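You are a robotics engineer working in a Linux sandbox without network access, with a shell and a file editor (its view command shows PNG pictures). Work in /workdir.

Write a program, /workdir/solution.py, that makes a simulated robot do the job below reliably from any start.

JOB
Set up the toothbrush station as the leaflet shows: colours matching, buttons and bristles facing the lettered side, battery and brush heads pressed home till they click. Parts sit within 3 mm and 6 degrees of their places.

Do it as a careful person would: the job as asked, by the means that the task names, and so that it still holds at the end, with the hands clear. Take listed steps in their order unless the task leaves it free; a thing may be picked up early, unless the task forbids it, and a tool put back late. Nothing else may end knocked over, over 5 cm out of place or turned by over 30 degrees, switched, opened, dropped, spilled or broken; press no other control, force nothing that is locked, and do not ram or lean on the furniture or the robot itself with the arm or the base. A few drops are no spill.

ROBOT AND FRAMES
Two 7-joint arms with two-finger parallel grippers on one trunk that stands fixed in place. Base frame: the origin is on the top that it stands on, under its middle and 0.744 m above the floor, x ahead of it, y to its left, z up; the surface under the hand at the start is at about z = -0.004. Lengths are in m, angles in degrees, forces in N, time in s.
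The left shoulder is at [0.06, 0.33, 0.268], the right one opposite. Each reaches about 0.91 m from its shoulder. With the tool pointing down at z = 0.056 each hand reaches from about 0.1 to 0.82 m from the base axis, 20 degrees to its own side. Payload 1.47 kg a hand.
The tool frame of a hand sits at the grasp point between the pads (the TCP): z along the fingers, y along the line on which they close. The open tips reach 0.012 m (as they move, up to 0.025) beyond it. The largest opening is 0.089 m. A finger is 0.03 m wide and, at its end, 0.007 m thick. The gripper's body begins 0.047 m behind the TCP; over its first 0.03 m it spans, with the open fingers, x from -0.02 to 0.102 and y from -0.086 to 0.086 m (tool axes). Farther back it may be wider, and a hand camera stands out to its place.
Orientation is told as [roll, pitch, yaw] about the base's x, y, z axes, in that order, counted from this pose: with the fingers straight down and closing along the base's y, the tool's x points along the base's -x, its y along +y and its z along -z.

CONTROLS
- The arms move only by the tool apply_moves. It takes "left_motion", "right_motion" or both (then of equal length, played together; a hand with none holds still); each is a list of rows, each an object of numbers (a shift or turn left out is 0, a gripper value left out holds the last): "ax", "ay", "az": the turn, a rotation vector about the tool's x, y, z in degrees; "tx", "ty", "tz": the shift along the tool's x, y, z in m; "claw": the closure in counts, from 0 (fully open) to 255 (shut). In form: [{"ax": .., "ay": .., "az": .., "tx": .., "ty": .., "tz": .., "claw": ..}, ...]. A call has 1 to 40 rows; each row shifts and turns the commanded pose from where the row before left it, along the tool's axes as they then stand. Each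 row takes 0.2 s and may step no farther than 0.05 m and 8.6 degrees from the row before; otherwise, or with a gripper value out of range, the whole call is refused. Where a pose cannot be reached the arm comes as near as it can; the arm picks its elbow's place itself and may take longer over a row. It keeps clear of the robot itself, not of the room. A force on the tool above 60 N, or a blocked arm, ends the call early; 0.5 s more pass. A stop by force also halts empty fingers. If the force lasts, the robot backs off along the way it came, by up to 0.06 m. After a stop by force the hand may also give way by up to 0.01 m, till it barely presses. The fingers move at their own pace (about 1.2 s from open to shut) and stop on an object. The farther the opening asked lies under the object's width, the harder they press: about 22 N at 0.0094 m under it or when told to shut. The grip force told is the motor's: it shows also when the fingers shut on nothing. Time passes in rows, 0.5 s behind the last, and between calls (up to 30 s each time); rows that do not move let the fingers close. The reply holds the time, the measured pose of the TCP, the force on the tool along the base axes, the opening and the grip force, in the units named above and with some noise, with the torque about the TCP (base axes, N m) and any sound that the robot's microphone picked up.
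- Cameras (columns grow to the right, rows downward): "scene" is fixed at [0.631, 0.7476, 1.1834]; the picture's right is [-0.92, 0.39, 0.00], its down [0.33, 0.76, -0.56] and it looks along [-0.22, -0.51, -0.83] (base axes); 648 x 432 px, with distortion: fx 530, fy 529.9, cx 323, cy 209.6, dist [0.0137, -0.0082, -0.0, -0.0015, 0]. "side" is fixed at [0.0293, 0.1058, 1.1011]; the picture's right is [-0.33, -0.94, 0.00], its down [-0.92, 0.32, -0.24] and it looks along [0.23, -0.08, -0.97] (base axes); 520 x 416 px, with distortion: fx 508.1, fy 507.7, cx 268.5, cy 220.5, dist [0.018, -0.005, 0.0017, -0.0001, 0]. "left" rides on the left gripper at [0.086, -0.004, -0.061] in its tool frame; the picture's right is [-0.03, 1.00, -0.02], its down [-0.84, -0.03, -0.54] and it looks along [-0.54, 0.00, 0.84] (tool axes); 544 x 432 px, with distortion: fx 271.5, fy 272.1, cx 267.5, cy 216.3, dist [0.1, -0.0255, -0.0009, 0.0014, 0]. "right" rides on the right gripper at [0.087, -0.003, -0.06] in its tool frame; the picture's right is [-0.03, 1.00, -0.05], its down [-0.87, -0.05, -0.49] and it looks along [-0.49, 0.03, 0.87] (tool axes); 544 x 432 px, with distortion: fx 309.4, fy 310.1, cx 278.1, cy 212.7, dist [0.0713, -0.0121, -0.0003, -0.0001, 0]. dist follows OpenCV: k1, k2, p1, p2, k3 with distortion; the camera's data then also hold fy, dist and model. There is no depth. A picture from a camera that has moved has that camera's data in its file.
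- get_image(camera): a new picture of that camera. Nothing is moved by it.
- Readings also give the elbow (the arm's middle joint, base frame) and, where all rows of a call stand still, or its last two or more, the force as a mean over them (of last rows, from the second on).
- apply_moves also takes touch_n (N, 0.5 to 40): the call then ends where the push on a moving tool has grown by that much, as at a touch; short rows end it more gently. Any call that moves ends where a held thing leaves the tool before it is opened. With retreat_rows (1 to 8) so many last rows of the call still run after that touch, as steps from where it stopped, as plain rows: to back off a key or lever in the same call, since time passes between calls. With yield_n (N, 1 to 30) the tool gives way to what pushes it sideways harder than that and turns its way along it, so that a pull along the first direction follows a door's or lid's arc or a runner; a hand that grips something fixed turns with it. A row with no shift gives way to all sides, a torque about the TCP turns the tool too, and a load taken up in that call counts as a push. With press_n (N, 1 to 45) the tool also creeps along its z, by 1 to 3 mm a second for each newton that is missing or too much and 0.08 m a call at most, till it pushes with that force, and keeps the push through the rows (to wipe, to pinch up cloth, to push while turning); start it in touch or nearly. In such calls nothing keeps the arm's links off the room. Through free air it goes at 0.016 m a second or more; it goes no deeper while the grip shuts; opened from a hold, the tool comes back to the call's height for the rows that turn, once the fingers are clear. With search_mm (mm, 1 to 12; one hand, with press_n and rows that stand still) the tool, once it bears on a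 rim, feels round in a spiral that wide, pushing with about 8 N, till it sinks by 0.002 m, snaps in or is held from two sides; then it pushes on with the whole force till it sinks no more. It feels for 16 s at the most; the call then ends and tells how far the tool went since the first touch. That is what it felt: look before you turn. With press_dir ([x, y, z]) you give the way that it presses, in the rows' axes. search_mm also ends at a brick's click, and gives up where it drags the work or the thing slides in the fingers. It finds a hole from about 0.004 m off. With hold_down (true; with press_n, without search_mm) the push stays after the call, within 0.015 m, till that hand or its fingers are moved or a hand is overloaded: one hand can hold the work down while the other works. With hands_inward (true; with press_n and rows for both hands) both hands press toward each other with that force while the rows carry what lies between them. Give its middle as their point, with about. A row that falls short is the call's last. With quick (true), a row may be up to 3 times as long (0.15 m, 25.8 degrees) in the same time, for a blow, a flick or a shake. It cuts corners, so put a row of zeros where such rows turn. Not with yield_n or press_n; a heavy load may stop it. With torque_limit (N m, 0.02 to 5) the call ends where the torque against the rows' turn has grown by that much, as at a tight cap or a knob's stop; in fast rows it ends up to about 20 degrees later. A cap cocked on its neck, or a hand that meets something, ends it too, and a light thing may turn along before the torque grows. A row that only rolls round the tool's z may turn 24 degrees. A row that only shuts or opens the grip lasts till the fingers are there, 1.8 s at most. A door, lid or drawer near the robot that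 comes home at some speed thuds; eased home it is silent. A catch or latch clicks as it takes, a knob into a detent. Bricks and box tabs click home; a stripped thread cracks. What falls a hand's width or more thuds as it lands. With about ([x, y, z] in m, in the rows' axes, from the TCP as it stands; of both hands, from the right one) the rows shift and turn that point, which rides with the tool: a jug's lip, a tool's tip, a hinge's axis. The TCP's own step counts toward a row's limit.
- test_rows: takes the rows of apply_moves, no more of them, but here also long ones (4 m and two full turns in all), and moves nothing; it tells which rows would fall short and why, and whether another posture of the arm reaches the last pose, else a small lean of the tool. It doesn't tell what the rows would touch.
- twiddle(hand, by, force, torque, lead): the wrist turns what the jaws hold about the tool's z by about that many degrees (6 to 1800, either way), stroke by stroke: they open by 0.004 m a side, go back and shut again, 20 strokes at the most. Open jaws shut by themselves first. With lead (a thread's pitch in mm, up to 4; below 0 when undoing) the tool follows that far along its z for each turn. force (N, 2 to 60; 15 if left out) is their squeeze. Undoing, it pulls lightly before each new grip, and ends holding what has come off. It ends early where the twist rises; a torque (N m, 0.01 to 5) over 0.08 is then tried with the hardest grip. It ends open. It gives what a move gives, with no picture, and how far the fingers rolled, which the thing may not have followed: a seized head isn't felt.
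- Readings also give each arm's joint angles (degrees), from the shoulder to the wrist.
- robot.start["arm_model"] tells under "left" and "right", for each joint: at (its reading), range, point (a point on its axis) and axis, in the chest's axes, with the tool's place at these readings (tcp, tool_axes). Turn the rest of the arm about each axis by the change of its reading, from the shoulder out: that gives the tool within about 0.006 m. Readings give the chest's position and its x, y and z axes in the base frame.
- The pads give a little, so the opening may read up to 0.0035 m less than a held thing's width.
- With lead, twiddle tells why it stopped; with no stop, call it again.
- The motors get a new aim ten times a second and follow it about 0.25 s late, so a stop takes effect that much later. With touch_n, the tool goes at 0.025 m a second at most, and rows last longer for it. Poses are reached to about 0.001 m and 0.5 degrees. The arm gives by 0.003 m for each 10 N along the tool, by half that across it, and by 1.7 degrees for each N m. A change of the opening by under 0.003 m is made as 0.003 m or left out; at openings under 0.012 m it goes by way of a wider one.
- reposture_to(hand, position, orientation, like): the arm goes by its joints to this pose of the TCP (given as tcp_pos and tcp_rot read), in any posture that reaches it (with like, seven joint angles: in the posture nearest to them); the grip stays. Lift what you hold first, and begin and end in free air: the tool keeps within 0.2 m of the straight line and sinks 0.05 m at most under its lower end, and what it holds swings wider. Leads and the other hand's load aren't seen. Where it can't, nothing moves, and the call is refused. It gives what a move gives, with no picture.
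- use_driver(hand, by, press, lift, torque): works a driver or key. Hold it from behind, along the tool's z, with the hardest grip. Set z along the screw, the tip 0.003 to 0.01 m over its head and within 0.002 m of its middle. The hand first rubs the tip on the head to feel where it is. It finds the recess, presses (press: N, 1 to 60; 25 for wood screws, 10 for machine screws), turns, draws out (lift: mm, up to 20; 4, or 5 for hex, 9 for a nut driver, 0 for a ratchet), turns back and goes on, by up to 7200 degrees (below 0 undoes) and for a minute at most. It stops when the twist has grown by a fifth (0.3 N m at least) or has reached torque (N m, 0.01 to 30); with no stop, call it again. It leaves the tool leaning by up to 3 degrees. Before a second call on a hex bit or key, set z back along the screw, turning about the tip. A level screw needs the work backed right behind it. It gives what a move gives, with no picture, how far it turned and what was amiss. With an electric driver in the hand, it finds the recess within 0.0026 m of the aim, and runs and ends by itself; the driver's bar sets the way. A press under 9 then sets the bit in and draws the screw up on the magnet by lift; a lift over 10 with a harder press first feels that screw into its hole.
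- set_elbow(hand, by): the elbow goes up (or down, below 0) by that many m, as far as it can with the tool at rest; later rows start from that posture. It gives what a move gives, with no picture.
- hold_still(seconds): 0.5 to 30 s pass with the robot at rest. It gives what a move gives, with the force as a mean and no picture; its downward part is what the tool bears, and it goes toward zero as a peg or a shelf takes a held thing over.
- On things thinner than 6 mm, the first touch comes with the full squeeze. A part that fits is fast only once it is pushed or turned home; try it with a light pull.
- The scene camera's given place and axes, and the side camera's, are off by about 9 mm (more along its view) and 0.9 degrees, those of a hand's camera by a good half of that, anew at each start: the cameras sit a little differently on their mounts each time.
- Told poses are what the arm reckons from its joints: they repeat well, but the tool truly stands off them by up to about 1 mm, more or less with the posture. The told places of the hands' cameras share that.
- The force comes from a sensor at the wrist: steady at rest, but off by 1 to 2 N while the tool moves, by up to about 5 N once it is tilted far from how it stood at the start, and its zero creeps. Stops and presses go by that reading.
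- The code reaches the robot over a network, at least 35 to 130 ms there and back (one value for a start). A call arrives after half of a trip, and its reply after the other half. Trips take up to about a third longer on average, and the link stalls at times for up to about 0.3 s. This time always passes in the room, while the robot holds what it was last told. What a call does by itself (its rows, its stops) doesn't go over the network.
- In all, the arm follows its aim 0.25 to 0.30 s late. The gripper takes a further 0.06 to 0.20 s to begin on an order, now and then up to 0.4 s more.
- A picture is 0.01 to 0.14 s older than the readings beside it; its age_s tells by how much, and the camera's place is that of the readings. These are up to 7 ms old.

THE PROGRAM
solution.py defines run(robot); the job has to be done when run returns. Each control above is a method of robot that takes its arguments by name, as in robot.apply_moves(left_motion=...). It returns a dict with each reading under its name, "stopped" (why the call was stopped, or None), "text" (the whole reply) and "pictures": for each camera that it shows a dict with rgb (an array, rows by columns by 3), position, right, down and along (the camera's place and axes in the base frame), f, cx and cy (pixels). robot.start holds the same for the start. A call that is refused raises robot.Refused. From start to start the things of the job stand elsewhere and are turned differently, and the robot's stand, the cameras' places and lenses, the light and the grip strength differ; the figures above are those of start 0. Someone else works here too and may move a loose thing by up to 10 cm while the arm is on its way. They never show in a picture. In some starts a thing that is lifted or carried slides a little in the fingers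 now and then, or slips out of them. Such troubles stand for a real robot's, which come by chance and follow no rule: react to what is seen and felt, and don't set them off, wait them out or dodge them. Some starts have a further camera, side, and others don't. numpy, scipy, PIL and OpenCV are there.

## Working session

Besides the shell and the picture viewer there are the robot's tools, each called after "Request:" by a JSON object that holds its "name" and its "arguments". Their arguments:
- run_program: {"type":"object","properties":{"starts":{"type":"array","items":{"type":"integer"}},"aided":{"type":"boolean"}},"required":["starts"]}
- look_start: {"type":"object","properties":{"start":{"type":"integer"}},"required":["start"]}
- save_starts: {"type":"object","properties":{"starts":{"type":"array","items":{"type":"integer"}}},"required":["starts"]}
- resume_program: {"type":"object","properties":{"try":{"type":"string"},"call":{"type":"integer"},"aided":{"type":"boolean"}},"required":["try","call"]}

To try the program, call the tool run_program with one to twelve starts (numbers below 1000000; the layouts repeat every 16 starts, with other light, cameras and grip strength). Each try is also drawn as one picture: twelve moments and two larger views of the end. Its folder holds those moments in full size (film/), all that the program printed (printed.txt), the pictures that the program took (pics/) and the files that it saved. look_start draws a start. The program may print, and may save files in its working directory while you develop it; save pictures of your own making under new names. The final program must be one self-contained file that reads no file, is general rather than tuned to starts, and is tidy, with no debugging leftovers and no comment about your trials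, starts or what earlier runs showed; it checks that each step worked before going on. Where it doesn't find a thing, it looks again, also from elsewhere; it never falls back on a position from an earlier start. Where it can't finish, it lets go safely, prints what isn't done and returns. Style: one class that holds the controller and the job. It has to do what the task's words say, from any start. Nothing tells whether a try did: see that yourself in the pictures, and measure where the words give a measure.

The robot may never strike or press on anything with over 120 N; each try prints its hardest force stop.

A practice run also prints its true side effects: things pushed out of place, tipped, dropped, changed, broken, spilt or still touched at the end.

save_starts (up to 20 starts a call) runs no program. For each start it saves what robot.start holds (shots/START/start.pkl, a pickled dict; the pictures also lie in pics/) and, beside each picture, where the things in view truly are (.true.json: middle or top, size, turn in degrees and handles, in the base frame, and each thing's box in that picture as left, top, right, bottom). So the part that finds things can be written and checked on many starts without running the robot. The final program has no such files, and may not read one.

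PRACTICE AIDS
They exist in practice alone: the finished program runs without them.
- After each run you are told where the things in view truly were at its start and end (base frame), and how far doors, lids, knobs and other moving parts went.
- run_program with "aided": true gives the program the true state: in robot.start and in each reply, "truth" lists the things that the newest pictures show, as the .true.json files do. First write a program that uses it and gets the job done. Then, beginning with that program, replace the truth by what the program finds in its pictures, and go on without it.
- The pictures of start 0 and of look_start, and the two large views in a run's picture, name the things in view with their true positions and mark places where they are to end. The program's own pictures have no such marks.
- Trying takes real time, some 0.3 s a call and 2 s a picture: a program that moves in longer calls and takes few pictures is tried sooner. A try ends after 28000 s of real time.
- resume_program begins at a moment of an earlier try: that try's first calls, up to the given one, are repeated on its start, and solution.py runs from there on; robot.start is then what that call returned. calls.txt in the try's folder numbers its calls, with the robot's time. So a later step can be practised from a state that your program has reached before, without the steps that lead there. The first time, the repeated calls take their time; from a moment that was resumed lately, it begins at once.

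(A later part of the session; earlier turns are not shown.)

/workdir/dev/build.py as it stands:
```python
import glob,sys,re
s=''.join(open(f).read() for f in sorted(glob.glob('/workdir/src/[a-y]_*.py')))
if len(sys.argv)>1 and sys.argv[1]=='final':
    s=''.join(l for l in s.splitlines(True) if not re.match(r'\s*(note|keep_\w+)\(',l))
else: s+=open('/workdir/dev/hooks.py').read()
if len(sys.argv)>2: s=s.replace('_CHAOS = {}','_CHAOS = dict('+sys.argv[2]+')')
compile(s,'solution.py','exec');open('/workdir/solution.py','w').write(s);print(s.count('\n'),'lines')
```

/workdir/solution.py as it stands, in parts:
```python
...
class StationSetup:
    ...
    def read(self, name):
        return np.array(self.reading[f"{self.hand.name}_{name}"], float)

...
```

View /workdir/viz/sheet.png

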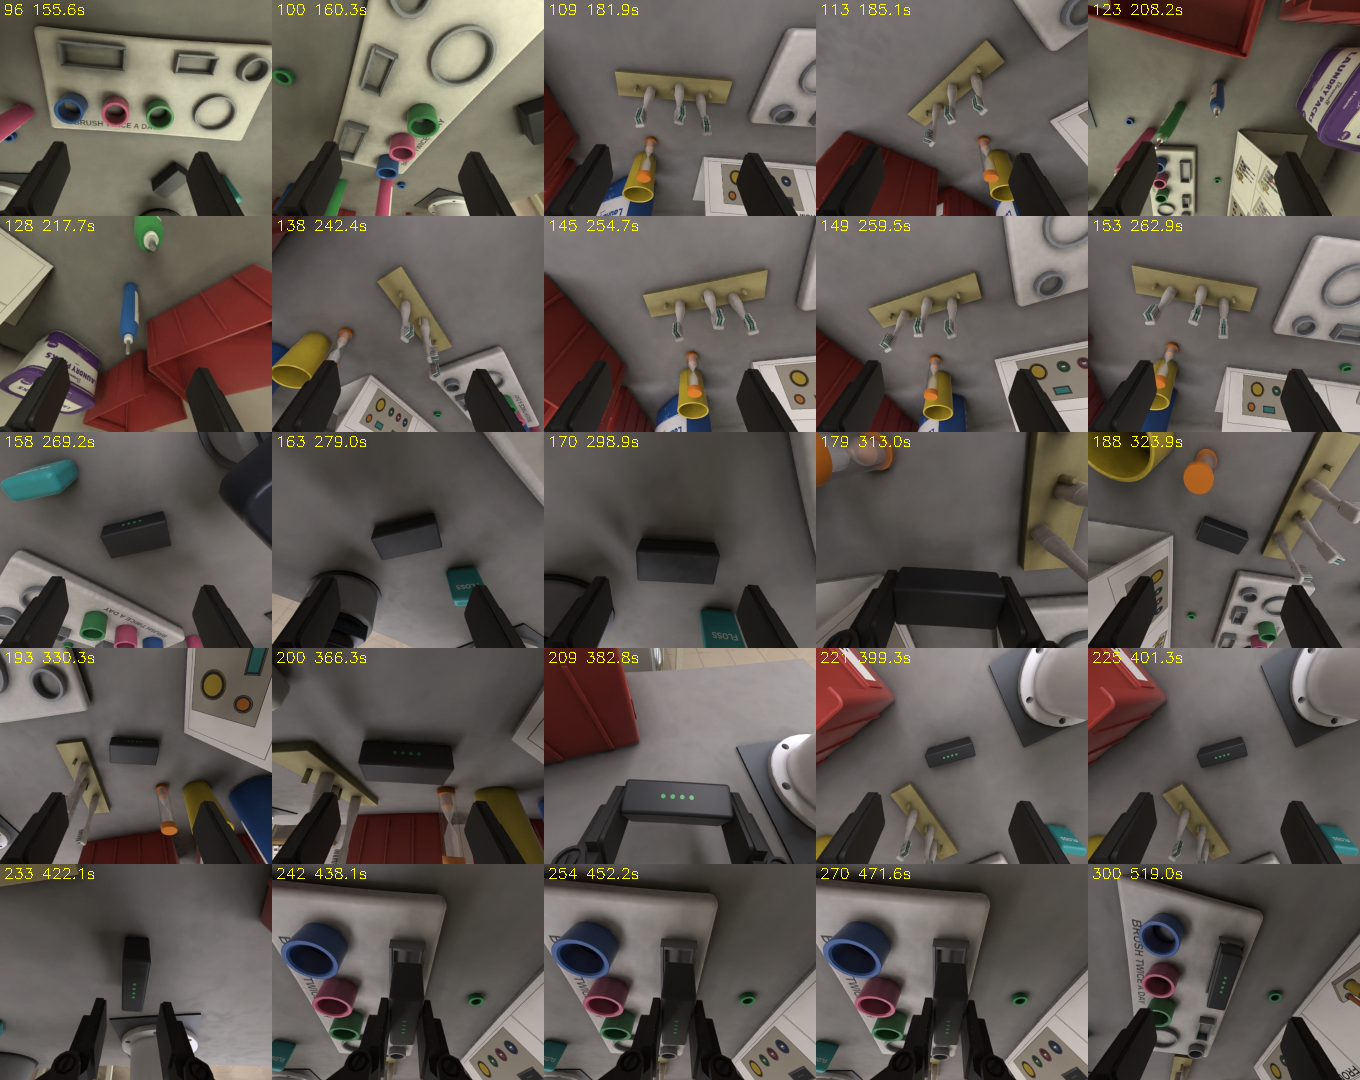

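```bash
cd /workdir && ls && ls src dev && wc -l src/* solution.py && python dev/build.py && python -c "import ast;ast.parse(open('solution.py').read())"
```

```text
dev
pics
runs
shots
solution.py
src
start0
viz
dev:
build.py
cal.pkl
cor0.pkl
core.py
decked.pkl
ed.py
hooks.py
job.py
l.sh
leaf.py
lib0.py
mosaic.py
pv.py
reach.py
reach2.py
resume.py
s.sh
sheet.py
show.py
t1.py
t10.py
t11.py
t12.py
t13.py
t14.py
t15.py
t16.py
t17.py
t18.py
t19.py
t2.py
t20.py
t3.py
t30.py
t31.py
t32.py
t33.py
t34.py
t35.py
t36.py
t37.py
t38.py
t39.py
t4.py
t40.py
t41.py
t42.py
t43.py
t44.py
t45.py
t46.py
t47.py
t48.py
t49.py
t5.py
t50.py
t51.py
t52.py
t53.py
t54.py
t55.py
t56.py
t57.py
t58.py
t59.py
t6.py
t60.py
t61.py
t62.py
t7.py
t70.py
t71.py
t72.py
t73.py
t74.py
t75.py
t76.py
t77.py
t78.py
t79.py
t8.py
t80.py
t81.py
t82.py
t83.py
t84.py
t85.py
t86.py
t87.py
t88.py
t9.py
tr.sh
truth.py
v.py

src:
a_geometry.py
b_models.py
c_vision.py
d_search.py
e_arm.py
f_control.py
g_seeing.py
h_job.py
   280 src/a_geometry.py
   110 src/b_models.py
   232 src/c_vision.py
   207 src/d_search.py
   217 src/e_arm.py
   261 src/f_control.py
   287 src/g_seeing.py
   562 src/h_job.py
  2237 solution.py
  4393 total
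2237 lines
```

```bash
cd /workdir && diff -r /tmp/src_0105i src | head -300
```

```text
diff -r /tmp/src_0105i/c_vision.py src/c_vision.py
69c69
<         return ramp(np.abs(wrap(hue - middle)), width + 8, width) * ramp(saturation, vivid / 2, vivid)
---
>         return ramp(np.abs(wrap(hue - middle)), width + 8, width) * ramp(saturation / vivid, 0.3, 0.85)
diff -r /tmp/src_0105i/g_seeing.py src/g_seeing.py
277,280c277,282
<         if thing.pose is not None:
<             if self.close_in(thing):
<                 self.map_clutter(views)
<                 return
---
>         if thing.pose is None:  # it may be where it was missed after all
>             thing.missed = thing.missed[:len(thing.missed) // 2]
>         elif self.close_in(thing):
>             self.map_clutter(views)
>             return
>         else:
diff -r /tmp/src_0105i/h_job.py src/h_job.py
2a3,6
>     def skew(self, thing):
>         """By how many degrees a standing part is turned against the base."""
>         return heading((inverse(self.base.pose) @ thing.pose)[:3, 0])
> 
5,8c9,11
<         carrier = self.things[thing.carrier].pose
<         skew = np.clip(heading((inverse(self.base.pose) @ carrier)[:3, 0]) / 2, -1.5, 1.5)
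<         place = placed(self.base.pose, apply(carrier, thing.seat * self.scale))
<         return [place @ turn("z", skew + spin) for spin in thing.twins]
---
>         carrier = self.things[thing.carrier]
>         place = placed(self.base.pose, apply(carrier.pose, thing.seat * self.scale))
>         return [place @ turn("z", np.clip(self.skew(carrier) / 2, -1.5, 1.5) + spin) for spin in thing.twins]
165a169
>         self.hand.failures.append((pick.tool, 5))  # until it has worked
175d178
<         self.hand.failures.append((pick.tool, 5))  # until it has worked
218c221
<         """Sees how the load sits in the fingers, where it may have slid."""
---
>         """Sees how the load sits in the fingers; a slide counts only if it shows at the lower end."""
223c226,228
<                         for along, down, tilt in ((1, 0, 0), (0, 4, 4), (6, 0, 0)))
---
>                         for along, down, tilt in ((1, 0, 0), (0, 4, 1.5), (6, 0, 0)))
>         cloud = self.cloud(altered(load.thing, pose=before))
>         foot = cloud[cloud[:, 2] < cloud[:, 2].min() + 0.002].mean(0)
225c230,232
<             if other.quality > fit.quality + 0.13 and apart(before, other.pose)[0] > 0.0025:
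---
>             slide = apply(other.pose @ inverse(before), foot) - foot
>             shows = np.linalg.norm(np.cross(slide, unit(foot - view.pose[:3, 3]))) > 0.0024
>             if shows and slide[2] < 0.002 and other.quality > max(fit.quality + 0.13, 0.3):
351a359
>             self.upset = True
352a361,363
>         if thing.spins == OPPOSITE and not self.clicked and self.tool()[2, 3] < tool[2, 3] + 0.001:
>             self.upset = True
>             raise RuntimeError(f"the {thing.name} went down beside its pin")
357,360c368,371
<     def straighten(self, thing):
<         """Turns a seated handle till it faces the front; if it has its head, then by that."""
<         held = next((other for other in self.parts if other.clicked and other.carrier == thing.name), thing)
<         change = placed(self.seat_of(thing, thing.pose), thing.pose[:3, 3]) @ inverse(thing.pose)
---
>     def straighten(self, handle, angle):
>         """Turns a seated handle back by an angle; if it has its head, it is gripped by that."""
>         held = next((other for other in self.parts if other.clicked and other.carrier == handle.name), handle)
>         change = handle.pose @ turn("z", -angle) @ inverse(handle.pose)
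363c374
<             raise RuntimeError(f"there is no room to turn the {thing.name}")
---
>             raise RuntimeError(f"there is no room to turn the {handle.name}")
365a377
>         handle.pose = change @ handle.pose
367a380,387
>     def true_up(self, head):
>         """Shares out between a mounted head and its handle what the head is turned amiss."""
>         if abs(self.skew(head)) > 3.5:
>             self.face_bristles(head)
>         if abs(self.skew(head)) > 4.5:
>             handle = self.things[head.carrier]
>             self.straighten(handle, (self.skew(head) + self.skew(handle)) / 2)
> 
420c440
<                 self.straighten(thing)
---
>                 self.straighten(thing, self.skew(thing))
484a505,507
>         self.upset |= not thing.done
>         if thing.done and thing.spins == OPPOSITE:
>             self.true_up(thing)
```

Request:
{"name": "run_program", "arguments": {"starts": [109,110,105,68,69,70], "aided": true}}

```text
start 109: the program ran to its end; ended at 1454 s after 905 calls; force stops 0; side effects: none; picture: runs/041_start109/film.png
truly, at the start (base frame, m): station base middle [0.194, -0.02, 0.013], turned -84.0 degrees; blue toothbrush handle middle [0.35, 0.297, 0.067], turned -55.0 degrees; blue brush collar middle [0.352, 0.193, -0.005], turned -65.0 degrees; pink toothbrush handle middle [0.363, 0.416, 0.067], turned -66.0 degrees; pink brush collar middle [0.262, 0.489, -0.005], turned 136.0 degrees; green toothbrush handle middle [0.362, 0.114, 0.067], turned -62.0 degrees; green brush collar middle [0.477, 0.049, -0.005], turned -178.0 degrees; floss box middle [0.237, -0.313, 0.013], turned -169.0 degrees; sand timer middle [0.209, -0.273, 0.028], turned -29.0 degrees; rinse cup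 middle [0.095, -0.217, 0.026], turned 101.0 degrees; brush head middle [0.376, -0.198, 0.039], turned -102.0 degrees; brush head middle [0.381, -0.254, 0.039], turned -68.0 degrees; brush head middle [0.394, -0.3, 0.039], turned -95.0 degrees; battery pack middle [0.468, -0.235, 0.001], turned -130.0 degrees; leaflet middle [0.633, 0.07, 0.129], turned -86.0 degrees; lid middle [0.684, -0.256, 0.258], turned -100.0 degrees
truly, at the end (base frame, m): station base middle [0.195, -0.02, 0.013], turned -84.0 degrees; blue toothbrush handle middle [0.161, 0.08, 0.088], turned -81.0 degrees; blue brush collar middle [0.161, 0.08, 0.142], turned -96.0 degrees; pink toothbrush handle middle [0.167, 0.024, 0.088], turned -83.0 degrees; pink brush collar middle [0.167, 0.024, 0.142], turned 83.0 degrees; green toothbrush handle middle [0.172, -0.032, 0.088], turned -83.0 degrees; green brush collar middle [0.172, -0.032, 0.142], turned 142.0 degrees; floss box middle [0.24, -0.057, 0.033], turned 96.0 degrees; sand timer middle [0.245, -0.123, 0.049], turned -23.0 degrees; rinse cup middle [0.183, -0.105, 0.047], turned 121.0 degrees; brush head middle [0.165, 0.024, 0.184], turned -84.0 degrees; brush head middle [0.17, -0.032, 0.184], turned -87.0 degrees; brush head middle [0.159, 0.08, 0.184], turned -85.0 degrees; battery pack middle [0.228, 0.059, 0.028], turned -84.0 degrees; parts bin middle [0.352, 0.614, 0.058], turned -84.0 degrees; parts bin middle [0.429, -0.459, 0.058], turned -101.0 degrees
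Setback: the hand was stopped on its way

start 110: the program ran to its end; ended at 2309 s after 1527 calls; force stops 0; side effects: none; picture: runs/041_start110/film.png
truly, at the start (base frame, m): station base middle [0.202, -0.122, 0.016], turned 2.0 degrees; blue toothbrush handle middle [0.189, 0.09, 0.071], turned -97.0 degrees; blue brush collar middle [0.303, 0.364, -0.002], turned 110.0 degrees; pink toothbrush handle middle [0.296, 0.17, 0.071], turned -52.0 degrees; pink brush collar middle [0.417, 0.315, -0.002], turned -7.0 degrees; green toothbrush handle middle [0.424, 0.231, 0.071], turned -99.0 degrees; green brush collar middle [0.431, 0.12, -0.002], turned 91.0 degrees; floss box middle [0.188, -0.423, 0.016], turned 43.0 degrees; sand timer middle [0.486, -0.159, 0.032], turned 149.0 degrees; rinse cup middle [0.4, 0.023, 0.03], turned -107.0 degrees; brush head middle [0.334, -0.305, 0.043], turned -100.0 degrees; brush head middle [0.32, -0.33, 0.043], turned -104.0 degrees; brush head middle [0.316, -0.431, 0.043], turned -102.0 degrees; battery pack middle [0.374, -0.287, 0.004], turned -82.0 degrees; lid middle [0.633, -0.428, 0.26], turned -131.0 degrees; leaflet middle [0.648, -0.083, 0.137], turned -88.0 degrees
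truly, at the end (base frame, m): station base middle [0.201, -0.119, 0.016], turned 15.0 degrees; blue toothbrush handle middle [0.106, -0.168, 0.092], turned 15.0 degrees; blue brush collar middle [0.107, -0.169, 0.147], turned -125.0 degrees; pink toothbrush handle middle [0.161, -0.154, 0.092], turned 16.0 degrees; pink brush collar middle [0.161, -0.154, 0.147], turned -36.0 degrees; green toothbrush handle middle [0.217, -0.139, 0.092], turned 16.0 degrees; green brush collar middle [0.217, -0.139, 0.147], turned 47.0 degrees; floss box middle [0.232, -0.067, 0.037], turned -165.0 degrees; sand timer middle [0.297, -0.051, 0.053], turned -179.0 degrees; rinse cup middle [0.29, -0.116, 0.051], turned -107.0 degrees; brush head middle [0.107, -0.17, 0.19], turned 16.0 degrees; brush head middle [0.162, -0.156, 0.19], turned 14.0 degrees; brush head middle [0.217, -0.14, 0.191], turned 16.0 degrees; battery pack middle [0.117, -0.098, 0.032], turned 15.0 degrees; parts bin middle [0.347, -0.58, 0.052], turned -122.0 degrees; parts bin middle [0.377, 0.485, 0.052], turned -90.0 degrees
Setback: the battery is no longer where it was
Setback: the hand was stopped on its way
Setback: the arm does not reach its goal
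Setback: the arm does not reach its goal
Setback: the arm does not reach its goal
Setback: the arm does not reach its goal
Setback: the arm does not reach its goal
Setback: the arm does not reach its goal
Setback: the seat of the green handle has moved
Setback: the green handle slid in the fingers
Setback: the green handle slid in the fingers
Setback: the seat of the blue handle's head has moved
Setback: there is no room to take the green handle's head

start 105: the program ran to its end; ended at 1284 s after 849 calls; force stops 0; side effects: none; picture: runs/041_start105/film.png
truly, at the start (base frame, m): station base middle [0.299, -0.064, 0.013], turned -1.0 degrees; blue toothbrush handle middle [0.373, 0.254, 0.067], turned -55.0 degrees; blue brush collar middle [0.487, 0.028, -0.005], turned 136.0 degrees; pink toothbrush handle middle [0.331, 0.181, 0.067], turned -115.0 degrees; pink brush collar middle [0.359, 0.354, -0.005], turned 28.0 degrees; green toothbrush handle middle [0.241, 0.209, 0.067], turned -116.0 degrees; green brush collar middle [0.312, 0.394, -0.005], turned 148.0 degrees; floss box middle [0.508, -0.315, 0.013], turned -60.0 degrees; sand timer middle [0.33, 0.115, 0.028], turned 95.0 degrees; rinse cup middle [0.385, -0.297, 0.026], turned -16.0 degrees; brush head middle [0.303, -0.243, 0.039], turned -107.0 degrees; brush head middle [0.295, -0.29, 0.039], turned -85.0 degrees; brush head middle [0.29, -0.347, 0.039], turned -91.0 degrees; battery pack middle [0.347, -0.452, 0.001], turned 122.0 degrees; lid middle [0.61, -0.439, 0.258], turned -70.0 degrees; leaflet middle [0.632, -0.084, 0.12], turned -95.0 degrees
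truly, at the end (base frame, m): station base middle [0.299, -0.064, 0.013], turned -1.0 degrees; blue toothbrush handle middle [0.197, -0.085, 0.087], turned -1.0 degrees; blue brush collar middle [0.196, -0.086, 0.141], turned 103.0 degrees; pink toothbrush handle middle [0.252, -0.087, 0.087], turned 1.0 degrees; pink brush collar middle [0.251, -0.087, 0.141], turned -47.0 degrees; green toothbrush handle middle [0.308, -0.088, 0.087], turned 0.0 degrees; green brush collar middle [0.308, -0.087, 0.141], turned 148.0 degrees; floss box middle [0.342, -0.023, 0.033], turned -1.0 degrees; sand timer middle [0.407, -0.027, 0.049], turned 94.0 degrees; rinse cup middle [0.382, -0.085, 0.047], turned 12.0 degrees; brush head middle [0.252, -0.089, 0.182], turned 0.0 degrees; brush head middle [0.197, -0.087, 0.183], turned -1.0 degrees; brush head middle [0.308, -0.09, 0.182], turned 3.0 degrees; battery pack middle [0.225, -0.022, 0.028], turned 179.0 degrees; parts bin middle [0.307, -0.587, 0.058], turned -97.0 degrees; lid middle [0.61, -0.439, 0.258], turned -70.0 degrees

start 68: the program ran to its end; ended at 1645 s after 1077 calls; force stops 0; side effects: none; picture: runs/041_start68/film.png
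truly, at the start (base frame, m): station base middle [0.242, -0.015, 0.014], turned 165.0 degrees; blue toothbrush handle middle [0.321, 0.237, 0.069], turned -113.0 degrees; blue brush collar middle [0.36, 0.196, -0.004], turned 48.0 degrees; pink toothbrush handle middle [0.431, 0.268, 0.069], turned -84.0 degrees; pink brush collar middle [0.319, 0.163, -0.004], turned 110.0 degrees; green toothbrush handle middle [0.231, 0.163, 0.069], turned -106.0 degrees; green brush collar middle [0.172, 0.204, -0.004], turned -154.0 degrees; floss box middle [0.133, -0.217, 0.014], turned -124.0 degrees; sand timer middle [0.48, -0.153, 0.03], turned 152.0 degrees; rinse cup middle [0.475, 0.09, 0.028], turned 177.0 degrees; brush head middle [0.375, -0.221, 0.041], turned -95.0 degrees; brush head middle [0.369, -0.298, 0.041], turned -90.0 degrees; brush head middle [0.385, -0.335, 0.041], turned -86.0 degrees; battery pack middle [0.511, -0.281, 0.003], turned -49.0 degrees; lid middle [0.699, 0.373, 0.103], turned -62.0 degrees; leaflet middle [0.676, 0.048, 0.115], turned -91.0 degrees
truly, at the end (base frame, m): station base middle [0.217, -0.087, 0.014], turned 165.0 degrees; blue toothbrush handle middle [0.324, -0.092, 0.09], turned 164.0 degrees; blue brush collar middle [0.324, -0.092, 0.145], turned 17.0 degrees; pink toothbrush handle middle [0.269, -0.077, 0.09], turned 165.0 degrees; pink brush collar middle [0.269, -0.077, 0.145], turned 80.0 degrees; green toothbrush handle middle [0.213, -0.062, 0.09], turned 165.0 degrees; green brush collar middle [0.213, -0.062, 0.145], turned -144.0 degrees; floss box middle [0.164, -0.117, 0.035], turned 165.0 degrees; sand timer middle [0.1, -0.098, 0.051], turned -138.0 degrees; rinse cup middle [0.14, -0.045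, 0.049], turned 131.0 degrees; brush head middle [0.27, -0.075, 0.188], turned 165.0 degrees; brush head middle [0.214, -0.06, 0.188], turned 166.0 degrees; brush head middle [0.324, -0.09, 0.188], turned 166.0 degrees; battery pack middle [0.279, -0.148, 0.029], turned 165.0 degrees; parts bin middle [0.373, 0.504, 0.058], turned -42.0 degrees; parts bin middle [0.419, -0.535, 0.058], turned -72.0 degrees
Setback: the station base is not seen clearly
Setback: the green collar slipped out of the fingers

start 69: the program ran to its end; ended at 1317 s after 874 calls; force stops 0; side effects: none; picture: runs/041_start69/film.png
truly, at the start (base frame, m): station base middle [0.212, -0.05, 0.018], turned -86.0 degrees; blue toothbrush handle middle [0.307, 0.247, 0.075], turned -72.0 degrees; blue brush collar middle [0.434, 0.034, 0.0], turned -152.0 degrees; pink toothbrush handle middle [0.348, 0.143, 0.075], turned -69.0 degrees; pink brush collar middle [0.483, -0.015, 0.0], turned 10.0 degrees; green toothbrush handle middle [0.425, 0.195, 0.075], turned -67.0 degrees; green brush collar middle [0.363, 0.181, 0.0], turned 13.0 degrees; floss box middle [0.127, -0.407, 0.018], turned 125.0 degrees; sand timer middle [0.462, -0.457, 0.035], turned -8.0 degrees; rinse cup middle [0.434, -0.365, 0.032], turned 110.0 degrees; brush head middle [0.356, -0.279, 0.045], turned -88.0 degrees; brush head middle [0.35, -0.336, 0.045], turned -79.0 degrees; brush head middle [0.345, -0.39, 0.045], turned -75.0 degrees; battery pack middle [0.214, -0.352, 0.006], turned 167.0 degrees; lid middle [0.669, -0.406, 0.262], turned -112.0 degrees; leaflet middle [0.634, -0.062, 0.118], turned -85.0 degrees
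truly, at the end (base frame, m): station base middle [0.212, -0.05, 0.018], turned -86.0 degrees; blue toothbrush handle middle [0.18, 0.056, 0.097], turned -86.0 degrees; blue brush collar middle [0.181, 0.056, 0.153], turned -177.0 degrees; pink toothbrush handle middle [0.183, -0.003, 0.097], turned -85.0 degrees; pink brush collar middle [0.184, -0.003, 0.153], turned -25.0 degrees; green toothbrush handle middle [0.188, -0.062, 0.097], turned -85.0 degrees; green brush collar middle [0.188, -0.062, 0.153], turned -43.0 degrees; floss box middle [0.258, -0.091, 0.04], turned -86.0 degrees; sand timer middle [0.261, -0.159, 0.056], turned 11.0 degrees; rinse cup middle [0.196, -0.139, 0.054], turned 174.0 degrees; brush head middle [0.186, -0.062, 0.198], turned -85.0 degrees; brush head middle [0.181, -0.003, 0.197], turned -84.0 degrees; brush head middle [0.178, 0.056, 0.197], turned -85.0 degrees; battery pack middle [0.249, 0.031, 0.034], turned -86.0 degrees; parts bin middle [0.353, 0.492, 0.057], turned -86.0 degrees; parts bin middle [0.394, -0.613, 0.057], turned -78.0 degrees
Setback: the battery slid in the fingers
Setback: the battery slipped out of the fingers

start 70: the program ran to its end; ended at 1363 s after 940 calls; force stops 0; side effects: none; picture: runs/041_start70/film.png
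truly, at the start (base frame, m): station base middle [0.26, 0.05, 0.015], turned -80.0 degrees; blue toothbrush handle middle [0.307, 0.431, 0.07], turned -81.0 degrees; pink toothbrush handle middle [0.196, 0.231, 0.07], turned -56.0 degrees; pink brush collar middle [0.369, 0.114, -0.003], turned -65.0 degrees; green toothbrush handle middle [0.264, 0.274, 0.07], turned -73.0 degrees; green brush collar middle [0.361, 0.068, -0.003], turned 179.0 degrees; floss box middle [0.379, -0.391, 0.015], turned -1.0 degrees; sand timer middle [0.301, -0.369, 0.031], turned -94.0 degrees; rinse cup middle [0.449, 0.014, 0.029], turned 102.0 degrees; brush head middle [0.316, -0.171, 0.042], turned -72.0 degrees; brush head middle [0.317, -0.212, 0.042], turned -83.0 degrees; brush head middle [0.323, -0.257, 0.042], turned -78.0 degrees; battery pack middle [0.11, 0.055, 0.004], turned 136.0 degrees; lid middle [0.595, 0.4, 0.102], turned -37.0 degrees; lid middle [0.621, -0.303, 0.26], turned -125.0 degrees; laundry pod tub middle [0.595, 0.4, 0.048], turned -37.0 degrees
truly, at the end (base frame, m): station base middle [0.26, 0.05, 0.015], turned -80.0 degrees; blue toothbrush handle middle [0.219, 0.148, 0.091], turned -78.0 degrees; blue brush collar middle [0.219, 0.149, 0.146], turned 88.0 degrees; pink toothbrush handle middle [0.229, 0.093, 0.091], turned -81.0 degrees; pink brush collar middle [0.229, 0.093, 0.146], turned -85.0 degrees; green toothbrush handle middle [0.239, 0.037, 0.091], turned -80.0 degrees; green brush collar middle [0.238, 0.038, 0.146], turned 159.0 degrees; floss box middle [0.309, 0.016, 0.036], turned 100.0 degrees; sand timer middle [0.32, -0.049, 0.052], turned -83.0 degrees; rinse cup middle [0.256, -0.037, 0.05], turned 112.0 degrees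; brush head middle [0.217, 0.148, 0.188], turned -79.0 degrees; brush head middle [0.227, 0.092, 0.188], turned -81.0 degrees; brush head middle [0.236, 0.037, 0.188], turned -80.0 degrees; battery pack middle [0.288, 0.132, 0.031], turned -79.0 degrees; parts bin middle [0.306, 0.588, 0.052], turned -84.0 degrees; parts bin middle [0.38, -0.503, 0.052], turned -87.0 degrees
```

```bash
cd /workdir && cat dev/l.sh && grep -n "Setback" runs/041_start110/printed.txt | head -20; ls runs/041_start110 | head
```

```text
#!/bin/bash
# dev/l.sh RUN from to [grep -E pattern]
awk -F'[][ ]' -v a=$2 -v b=$3 '$2>=a && $2<=b' /workdir/runs/$1/log.txt | grep -v "travel" | grep -E "${4:-.}" | sed -E 's/ q \[[^]]*\]//; s/ +/ /g' | cut -c1-${W:-170}
1:Setback: the battery is no longer where it was
2:Setback: the hand was stopped on its way
3:Setback: the arm does not reach its goal
4:Setback: the arm does not reach its goal
5:Setback: the arm does not reach its goal
6:Setback: the arm does not reach its goal
7:Setback: the arm does not reach its goal
8:Setback: the arm does not reach its goal
9:Setback: the seat of the green handle has moved
10:Setback: the green handle slid in the fingers
11:Setback: the green handle slid in the fingers
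12:Setback: the seat of the blue handle's head has moved
13:Setback: there is no room to take the green handle's head
calls.txt
data.pkl
film
film.png
log.txt
pics
printed.txt
solution.py
```

```bash
cd /workdir && cat src/f_control.py
```

```text
# ---------------------------------------------------------------- the robot at work

PATIENCE = 28  # steps in a row that may bring no part home


class StationSetup:
    """The controller and the job. A step that goes wrong raises RuntimeError and is tried anew."""

    def __init__(self, robot):
        self.robot, self.reading = robot, robot.start
        self.hands = {}
        for name in SIDES:
            self.hand = self.hands[name] = Record(name=name, arm=make_arm(robot.start, name),
                                                  correction=np.eye(4), failures=[])
            self.hand.aim = self.tool()
            self.hand.mount = inverse(self.tool()) @ camera_pose(robot.start["pictures"][name])
        self.base = Record(name="base", solids=BASE, skin=skin(BASE, 5 * MM), carrier="base",
                           pose=None, done=True, cramped=False, bumps=[])
        self.parts = make_parts()
        self.things = {thing.name: thing for thing in (self.base, *self.parts)}
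        self.scale, self.level = 0.96, 0.0
        self.variation = 0.0  # shifts the places from which it looks, when it has to look again
        self.heights = np.zeros(GROUND.shape[:2])
        self.trunk = skin(TRUNK, 0.01)
        self.depth = 0.63  # how far ahead the hands may go
        self.guard = {}  # makes the hands feel their way after they have met something
        self.load = self.dropped = self.trouble = None
        self.ready = self.clicked = self.upset = self.finished = False

    # ------------------------------------------------------------ moving and sensing

    def read(self, name):
        return np.array(self.reading[f"{self.hand.name}_{name}"], float)

    def tool(self):
        pose = shift(*self.read("tcp_pos"))
        pose[:3, :3] = Rotation.from_euler("xyz", self.read("tcp_rot"), degrees=True).as_matrix()
        return pose @ turn("y", 180)

    def opening(self):
        return float(self.read("gripper_width").clip(0, WIDEST))

    def play(self, rows, **options):
        self.reading = self.robot.apply_moves(**{f"{self.hand.name}_motion": rows}, **options)
        self.clicked |= any(sound in str(self.reading.get("heard")) for sound in ("snap", "click"))

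    def arrived(self, goal):
        """Tells whether the last move got to its goal, and keeps track of the commanded pose."""
        there = not self.reading["stopped"] and np.all(np.less(apart(goal, self.tool()), (0.003, 2)))
        bearing = not self.reading["stopped"] and np.linalg.norm(self.read("wrist_force")) > 7
        share = 0.0 if bearing else 0.4 if there else 1.0
        self.hand.aim = goal @ twist(share * untwist(inverse(goal) @ self.tool()))
        if self.load:
            self.check_grip()
        return not self.reading["stopped"] and apart(goal, self.tool())[0] < 0.008

    def check_grip(self):
        """Notices by the opening if the load has slid far or is gone."""
        load, width = self.load, self.opening()
        if width < 0.5 * load.width:
            load.thing.pose = shift(*(self.tool() @ load.pose)[:2, 3], self.level)
            self.dropped, self.load, load.thing.fell = load.thing, None, True
            raise RuntimeError(f"the {load.thing.name} slipped out of the fingers")
        if width < load.width - 0.002:
            load.width = width
            raise RuntimeError(f"the {load.thing.name} slid in the fingers")

    def follow(self, poses, **options):
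        """Moves through poses; tells whether it got to the last one."""
        rows = rows_through([self.hand.aim, *stepped([self.hand.aim, *poses], 0.048, 8.4)])
        for first in range(0, len(rows), 40):
            self.play(rows[first:first + 40], **options)
            if self.reading["stopped"]:
                break
        return self.arrived(poses[-1])

    def go(self, *poses, **options):
        if not self.follow(poses, **options):
            raise RuntimeError("the hand was stopped on its way")

    def reposture(self, goal):
        """Goes by the joints to a pose, with the elbow on top; tells whether there was a way."""
        angles = Rotation.from_matrix((goal @ turn("y", 180))[:3, :3]).as_euler("xyz", degrees=True)
        like = postures(self.hand.arm, goal[None])[0][0].clip(*self.hand.arm.range.T)
        try:
            self.reading = self.robot.reposture_to(hand=self.hand.name, position=goal[:3, 3].tolist(),
                                                   orientation=angles.tolist(), like=like.tolist())
        except self.robot.Refused:
            return False
        if not self.arrived(goal):
            raise RuntimeError("the arm was stopped on its way")
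        return True

    def trial(self, poses):
        """What the robot says to a way through poses, without moving."""
        poses = poses[::-1][::len(poses) // 40 + 1][::-1]
        rows = rows_through([self.hand.aim, *poses])
        return self.robot.test_rows(**{f"{self.hand.name}_motion": rows})["text"]

    def grip(self, opening):
        opening = min(opening, WIDEST)
        if opening == 0 or abs(opening - self.opening()) > 0.002:
            self.play([{"claw": int(round(255 * (1 - opening / WIDEST)))}])

    def look(self):
        name = self.hand.name
        view = make_view(self.robot.get_image(camera=name)["pictures"][name], name)
        view.pose, view.tool, view.clear = view.told @ self.hand.correction, self.tool(), view.frame.copy()
        fingers, body = hand_solids(self.opening())
        calibrated = self.hand.correction[:3, 3].any()
        for solid in fingers + body[:1]:
            blank(view, view.clear, apply(view.tool, skin([solid], 1)), 3 if calibrated else 20)
        keep_view(self, view)
        return view

    # ------------------------------------------------------------ finding ways

    def cloud(self, thing):
        return apply(thing.pose, thing.skin * self.scale)

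    def middle(self, thing):
        return apply(thing.pose, thing.skin.mean(0) * self.scale)

    def others(self, *skipped):
        """The things whose places are known, without the load and the skipped ones."""
        skipped = [thing.name for thing in skipped] + ([self.load.thing.name] if self.load else [])
        return [t for t in self.things.values() if t.pose is not None and t.name not in skipped]

    def room(self, *skipped):
        """What the working hand has to keep clear of; to a cramped part it may feel its way."""
        heights = self.heights
        if any(thing.cramped for thing in skipped):
            heights = np.minimum(heights, 0.11 + gaps(heights < 0.1))
        heights, ground = heights[::3, ::3], GROUND[::3, ::3]
        clouds = [self.trunk, WALL + (self.depth, 0, 0), *map(self.cloud, self.others(*skipped))]
        clouds += [bump for thing in skipped for bump in thing.bumps]
        for z in np.arange(0, heights.max(), 0.015):
            clouds.append(np.c_[ground[heights > z], heights[heights > z] - z + self.level])
        for hand in self.hands.values():
            if hand is not self.hand:
                clouds.append(apply(self.parking(hand), skin(sum(hand_solids(WIDEST), []), 0.02)))
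                clouds.append(skin([lathe(UNSEEN, PARKED_ARM, (55, 275 * hand.arm.side))], 0.015))
        return Record(tree=cKDTree(np.vstack(clouds)), level=self.level)

    @staticmethod
    def parking(hand):
        return tool_pose((0.28, 0.52 * hand.arm.side, 0.38), -90 * hand.arm.side)

    def park(self):
        if apart(self.hand.aim, self.parking(self.hand))[0] > 0.01:
            self.travel(self.parking(self.hand))

    def use(self, name):
        """Parks the working hand if the other one is wanted."""
        if name != self.hand.name:
            self.park()
            self.hand = self.hands[name]

    def use_nearer(self, point):
        if abs(point[1]) > 0.08:
            self.use("left" if point[1] > 0 else "right")

    def ceiling(self, way, margin):
        """The height of the tool at which it and its load pass over all parts near a way."""
        points = skin(sum(hand_solids(self.opening()), []), 1)
        if self.load:
            points = np.vstack([points, apply(self.load.pose, self.load.thing.skin * self.scale)])
        hang = -min((points @ pose[2, :3]).min() for pose in way)
        track = cKDTree([pose[:2, 3] for pose in way])
        tops = [self.cloud(thing)[:, 2].max() for thing in self.others()
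                if track.query(self.cloud(thing)[::9, :2])[0].min() < margin]
        return max(tops + [self.level + 0.02]) + 0.025 + hang

    def route(self, goal, spin):
        """The poses between the way up from where the hand is and the way down to a goal."""
        start, arm, room = self.hand.aim, self.hand.arm, self.room()
        lowest = self.ceiling([start, *swing(arm, start, goal, spin)], 0.15)
        best, least = None, np.inf
        for extra, pull in itertools.product((0, 0.05, 0.1, 0.17, 0.25), (0, 0.06, 0.12)):
            if (cost := 3 * extra + 4 * pull) < least:
                first, last = (within_reach(arm, gate(pose, lowest + extra, pull)) for pose in (start, goal))
                across = [first, *swing(arm, first, last, spin)]
                legs = stepped([start, first], 0.02, 9) + stepped([goal, last], 0.02, 9)
                cost += (hand_cost(room, np.array(legs), self.opening()).max()
                         + hand_cost(room, np.array(across), self.opening(), 0.025).max()
                         + self.load_cost(room, across + legs))
                if cost < least:
                    best, least = across, cost
        note("travel", round(least, 1), best[0][2, 3].round(3), "spin", round(spin))
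        return best

    def advance(self, poses, goal, **options):
        """Goes through poses on the way to a goal; where it meets something, it backs off."""
        way = [self.hand.aim, *stepped([self.hand.aim, *poses], 0.048, 8.4)]
        self.follow(way[1:], **options)
        if self.reading["stopped"]:
            self.guard = {"touch_n": 12}
            self.upset |= self.ready and apart(self.hand.aim, self.base.pose)[0] < 0.3
            self.hand.failures.append((goal, 15))
            passed = np.argmin([np.dot(apart(pose, self.hand.aim), (1, 0.005)) for pose in way])
            self.follow([way[max(passed - 1, 0)]], touch_n=20)
            raise RuntimeError("the hand met something on its way")

    def travel(self, goal, beyond=()):
        """Goes up, across and warily down to a pose, in a posture that also reaches the poses beyond."""
        arm, joints, end = self.hand.arm, self.read("joint angles"), [goal, *beyond][-1]
        usual, wanted = postures(arm, np.array([self.hand.aim, goal]))[0]
        way = self.route(goal, arm.side * (wanted - joints) @ [-1, 0, -1, 0, 0, 0, 1])
        strayed, reaches = np.abs(usual - joints).max() > (55 if self.load else 30), True
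        if strayed or "short" in self.trial([*way, goal, *beyond]):
            height = min(self.ceiling(way, 0.25), 0.3)
            first, middle, last = (within_reach(arm, raised(pose, 0.05 + max(0, height - pose[2, 3])))
                                   for pose in (way[0], way[len(way) // 2], way[-1]))
            self.advance([way[0], first], end, **self.guard)
            there = self.reposture(last) or any(self.reposture(halt) and self.reposture(last)
                                                for halt in (middle, raised(self.parking(self.hand), 0.05)))
            way = way[-1:]
            reaches = there and "short" not in self.trial([*way, goal, *beyond])
        if reaches:
            self.advance(way, end, **self.guard)
            if apart(way[-1], goal)[0] > 0.0005:
                self.advance([goal], end, touch_n=6)
        if not reaches or apart(goal, self.tool())[0] > 0.008:
            self.hand.failures.append((end, 30))
            raise RuntimeError("the arm does not reach its goal")

    def load_cost(self, room, poses):
        if not self.load:
            return 0.0
        points = apply(self.load.pose, self.load.thing.skin[::5] * self.scale)
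        return shortfall(min(room_left(room, apply(pose, points), 0.003).min() for pose in poses), 0.01)

    def ranked(self, options):
        """The options that may work, the best first; poses that have failed count against them."""
        poses = np.array([option.poses for option in options])
        costs = np.array([option.cost for option in options])
        for failed, penalty in self.hand.failures if options else ():
            change = np.abs(poses - failed)
            alike = (change[..., :3, 3].max(2) < 0.02) & (change[..., :3, :3].max((2, 3)) < 0.12)
            costs += penalty * alike.any(1)
        return sorted((altered(option, total=cost + getattr(option, "later", 0))
                       for option, cost in zip(options, costs) if cost < 20), key=lambda option: option.total)

    def refuses(self, pose):
        return re.search(r"no clear posture|would meet[^;]*; short by 0\.0[0-4]", self.trial([pose]))

    def over(self, pose, rise):
        """The pose so far over another one, drawn back if the robot itself is in the way."""
        return gate(pose, pose[2, 3] + rise) if self.refuses(raised(pose, rise)) else raised(pose, rise)

    def first_reachable(self, options):
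        """The best of some options whose poses the robot agrees to, with their opening; or None."""
        for _ in range(25):
            if not (options := self.ranked(options)):
                break
            if hasattr(options[0], "opening"):
                self.grip(options[0].opening)
            if not (refused := list(filter(self.refuses, options[0].poses))):
                return options[0]
            self.hand.failures += [(pose, 30) for pose in refused]
        return None
```

```bash
cd /workdir && cp -r src /tmp/src_0106a && python dev/build.py final && cp solution.py /tmp/final_d.py && grep -n "note(\|keep_\|truth\|open(\|RAMP" solution.py | head; grep -n -i "setback\|stopped\|not reach" runs/041_start110/log.txt | cut -c1-160 | head -20
```

```text
2141 lines
210:[191 346]     . apply r 12 {'touch_n': 2.5} [0.4414, -0.2634, 0.0167] [0.0, -14.9, -73.1] F [0.4, -0.8, 0.2] w 0.0667 q [-16  13  29 144 -44  31 -55] {'stop
276:[255 485]     . apply r 12 {'touch_n': 2.5} [0.2777, 0.0432, 0.0218] [-0.2, -15.1, 135.1] F [-0.1, 0.8, 0.4] w 0.0323 q [ 50  15   7 138  30  27  74] {'stop
312:[287 576]     . apply r 12 {'touch_n': 2.5} [0.1762, 0.0173, 0.0169] [0.2, 59.9, -14.4] F [-0.4, 2.4, 1.4] w 0.0667 q [  59   32  -14  126   56   78 -164] {
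358:[325 642]     . apply l 13 {'touch_n': 4} [0.1318, -0.083, 0.07] [0.1, -17.6, -177.4] F [-0.5, 0.1, 0.5] w 0.0208 q [ 66   9   7 135  24  43  58] {'stopped'
361:[327 644]     . apply l 12 {'touch_n': 4} [0.1338, -0.0831, 0.0691] [0.0, -17.6, -177.4] F [-0.7, 0.4, 1.4] w 0.0208 q [ 66   9   7 135  24  43  57] {'stopp
425:[384 715]     . apply r 13 {'touch_n': 4} [0.3078, -0.0757, 0.0905] [0.0, -0.3, -42.3] F [0.4, 0.0, 0.3] w 0.0211 q [ 29  -8  18 151   4  37 -94] {'stopped'
469:[424 782]     . apply r 12 {'touch_n': 2.5} [0.4476, -0.2241, 0.0302] [0.0, 42.0, 62.9] F [0.7, -1.6, 0.2] w 0.0152 q [ 30  32  -2 111 -22  74 158] {'stoppe
503:[456 826]     . apply r 13 {'touch_n': 4} [0.2425, -0.0779, 0.0591] [-0.1, 0.1, 2.6] F [0.3, 0.0, 0.3] w 0.0152 q [  60  -10   -7  161   -2   30 -127] {'sto
549:[496 881]     . apply r 10 {'touch_n': 4} [0.2884, -0.1392, 0.0867] [0.0, -0.2, 77.7] F [0.2, 0.0, 0.3] w 0.0528 q [ 57 -20 -19 162 -10  37 150] {'stopped':
599:[540 956]     . apply l 21 {'touch_n': 4} [0.1084, -0.1447, 0.1254] [0.0, -30.1, -147.8] F [-1.0, 0.1, 0.0] w 0.0224 q [ 36   8  39 132  40  39  76] {'stopp
696:[621 1082] TROUBLE the hand was stopped on its way attempt>step>move_on>check>straighten>go
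704:[629 1086] TROUBLE the arm does not reach its goal attempt>step>free_hand>set_down>travel
712:[637 1089] TROUBLE the arm does not reach its goal attempt>step>free_hand>set_down>travel
720:[645 1092] TROUBLE the arm does not reach its goal attempt>step>free_hand>set_down>travel
728:[653 1096] TROUBLE the arm does not reach its goal attempt>step>free_hand>set_down>travel
736:[661 1099] TROUBLE the arm does not reach its goal attempt>step>free_hand>set_down>travel
744:[669 1103] TROUBLE the arm does not reach its goal attempt>step>free_hand>set_down>travel
763:[681 1126]     . apply l 12 {'touch_n': 2.5} [0.2695, 0.0848, 0.1084] [0.0, -14.9, -147.5] F [-1.1, -0.1, 0.3] w 0.0224 q [ 38 -14   4 153  21  47  59] {'st
808:[719 1197]     . apply l 12 {'touch_n': 2.5} [0.1601, 0.0393, 0.1083] [0.0, 0.2, 122.6] F [-1.0, -0.1, 0.3] w 0.0244 q [ 68 -21   4 159   2  41  12] {'stopp
1029:[876 1412]     . apply r 21 {'touch_n': 4} [0.1628, -0.1472, 0.1282] [-0.1, -15.0, -104.3] F [0.4, -0.6, 0.4] w 0.0224 q [ 73 -34  -9 162  -8  66  -6] {'st
```

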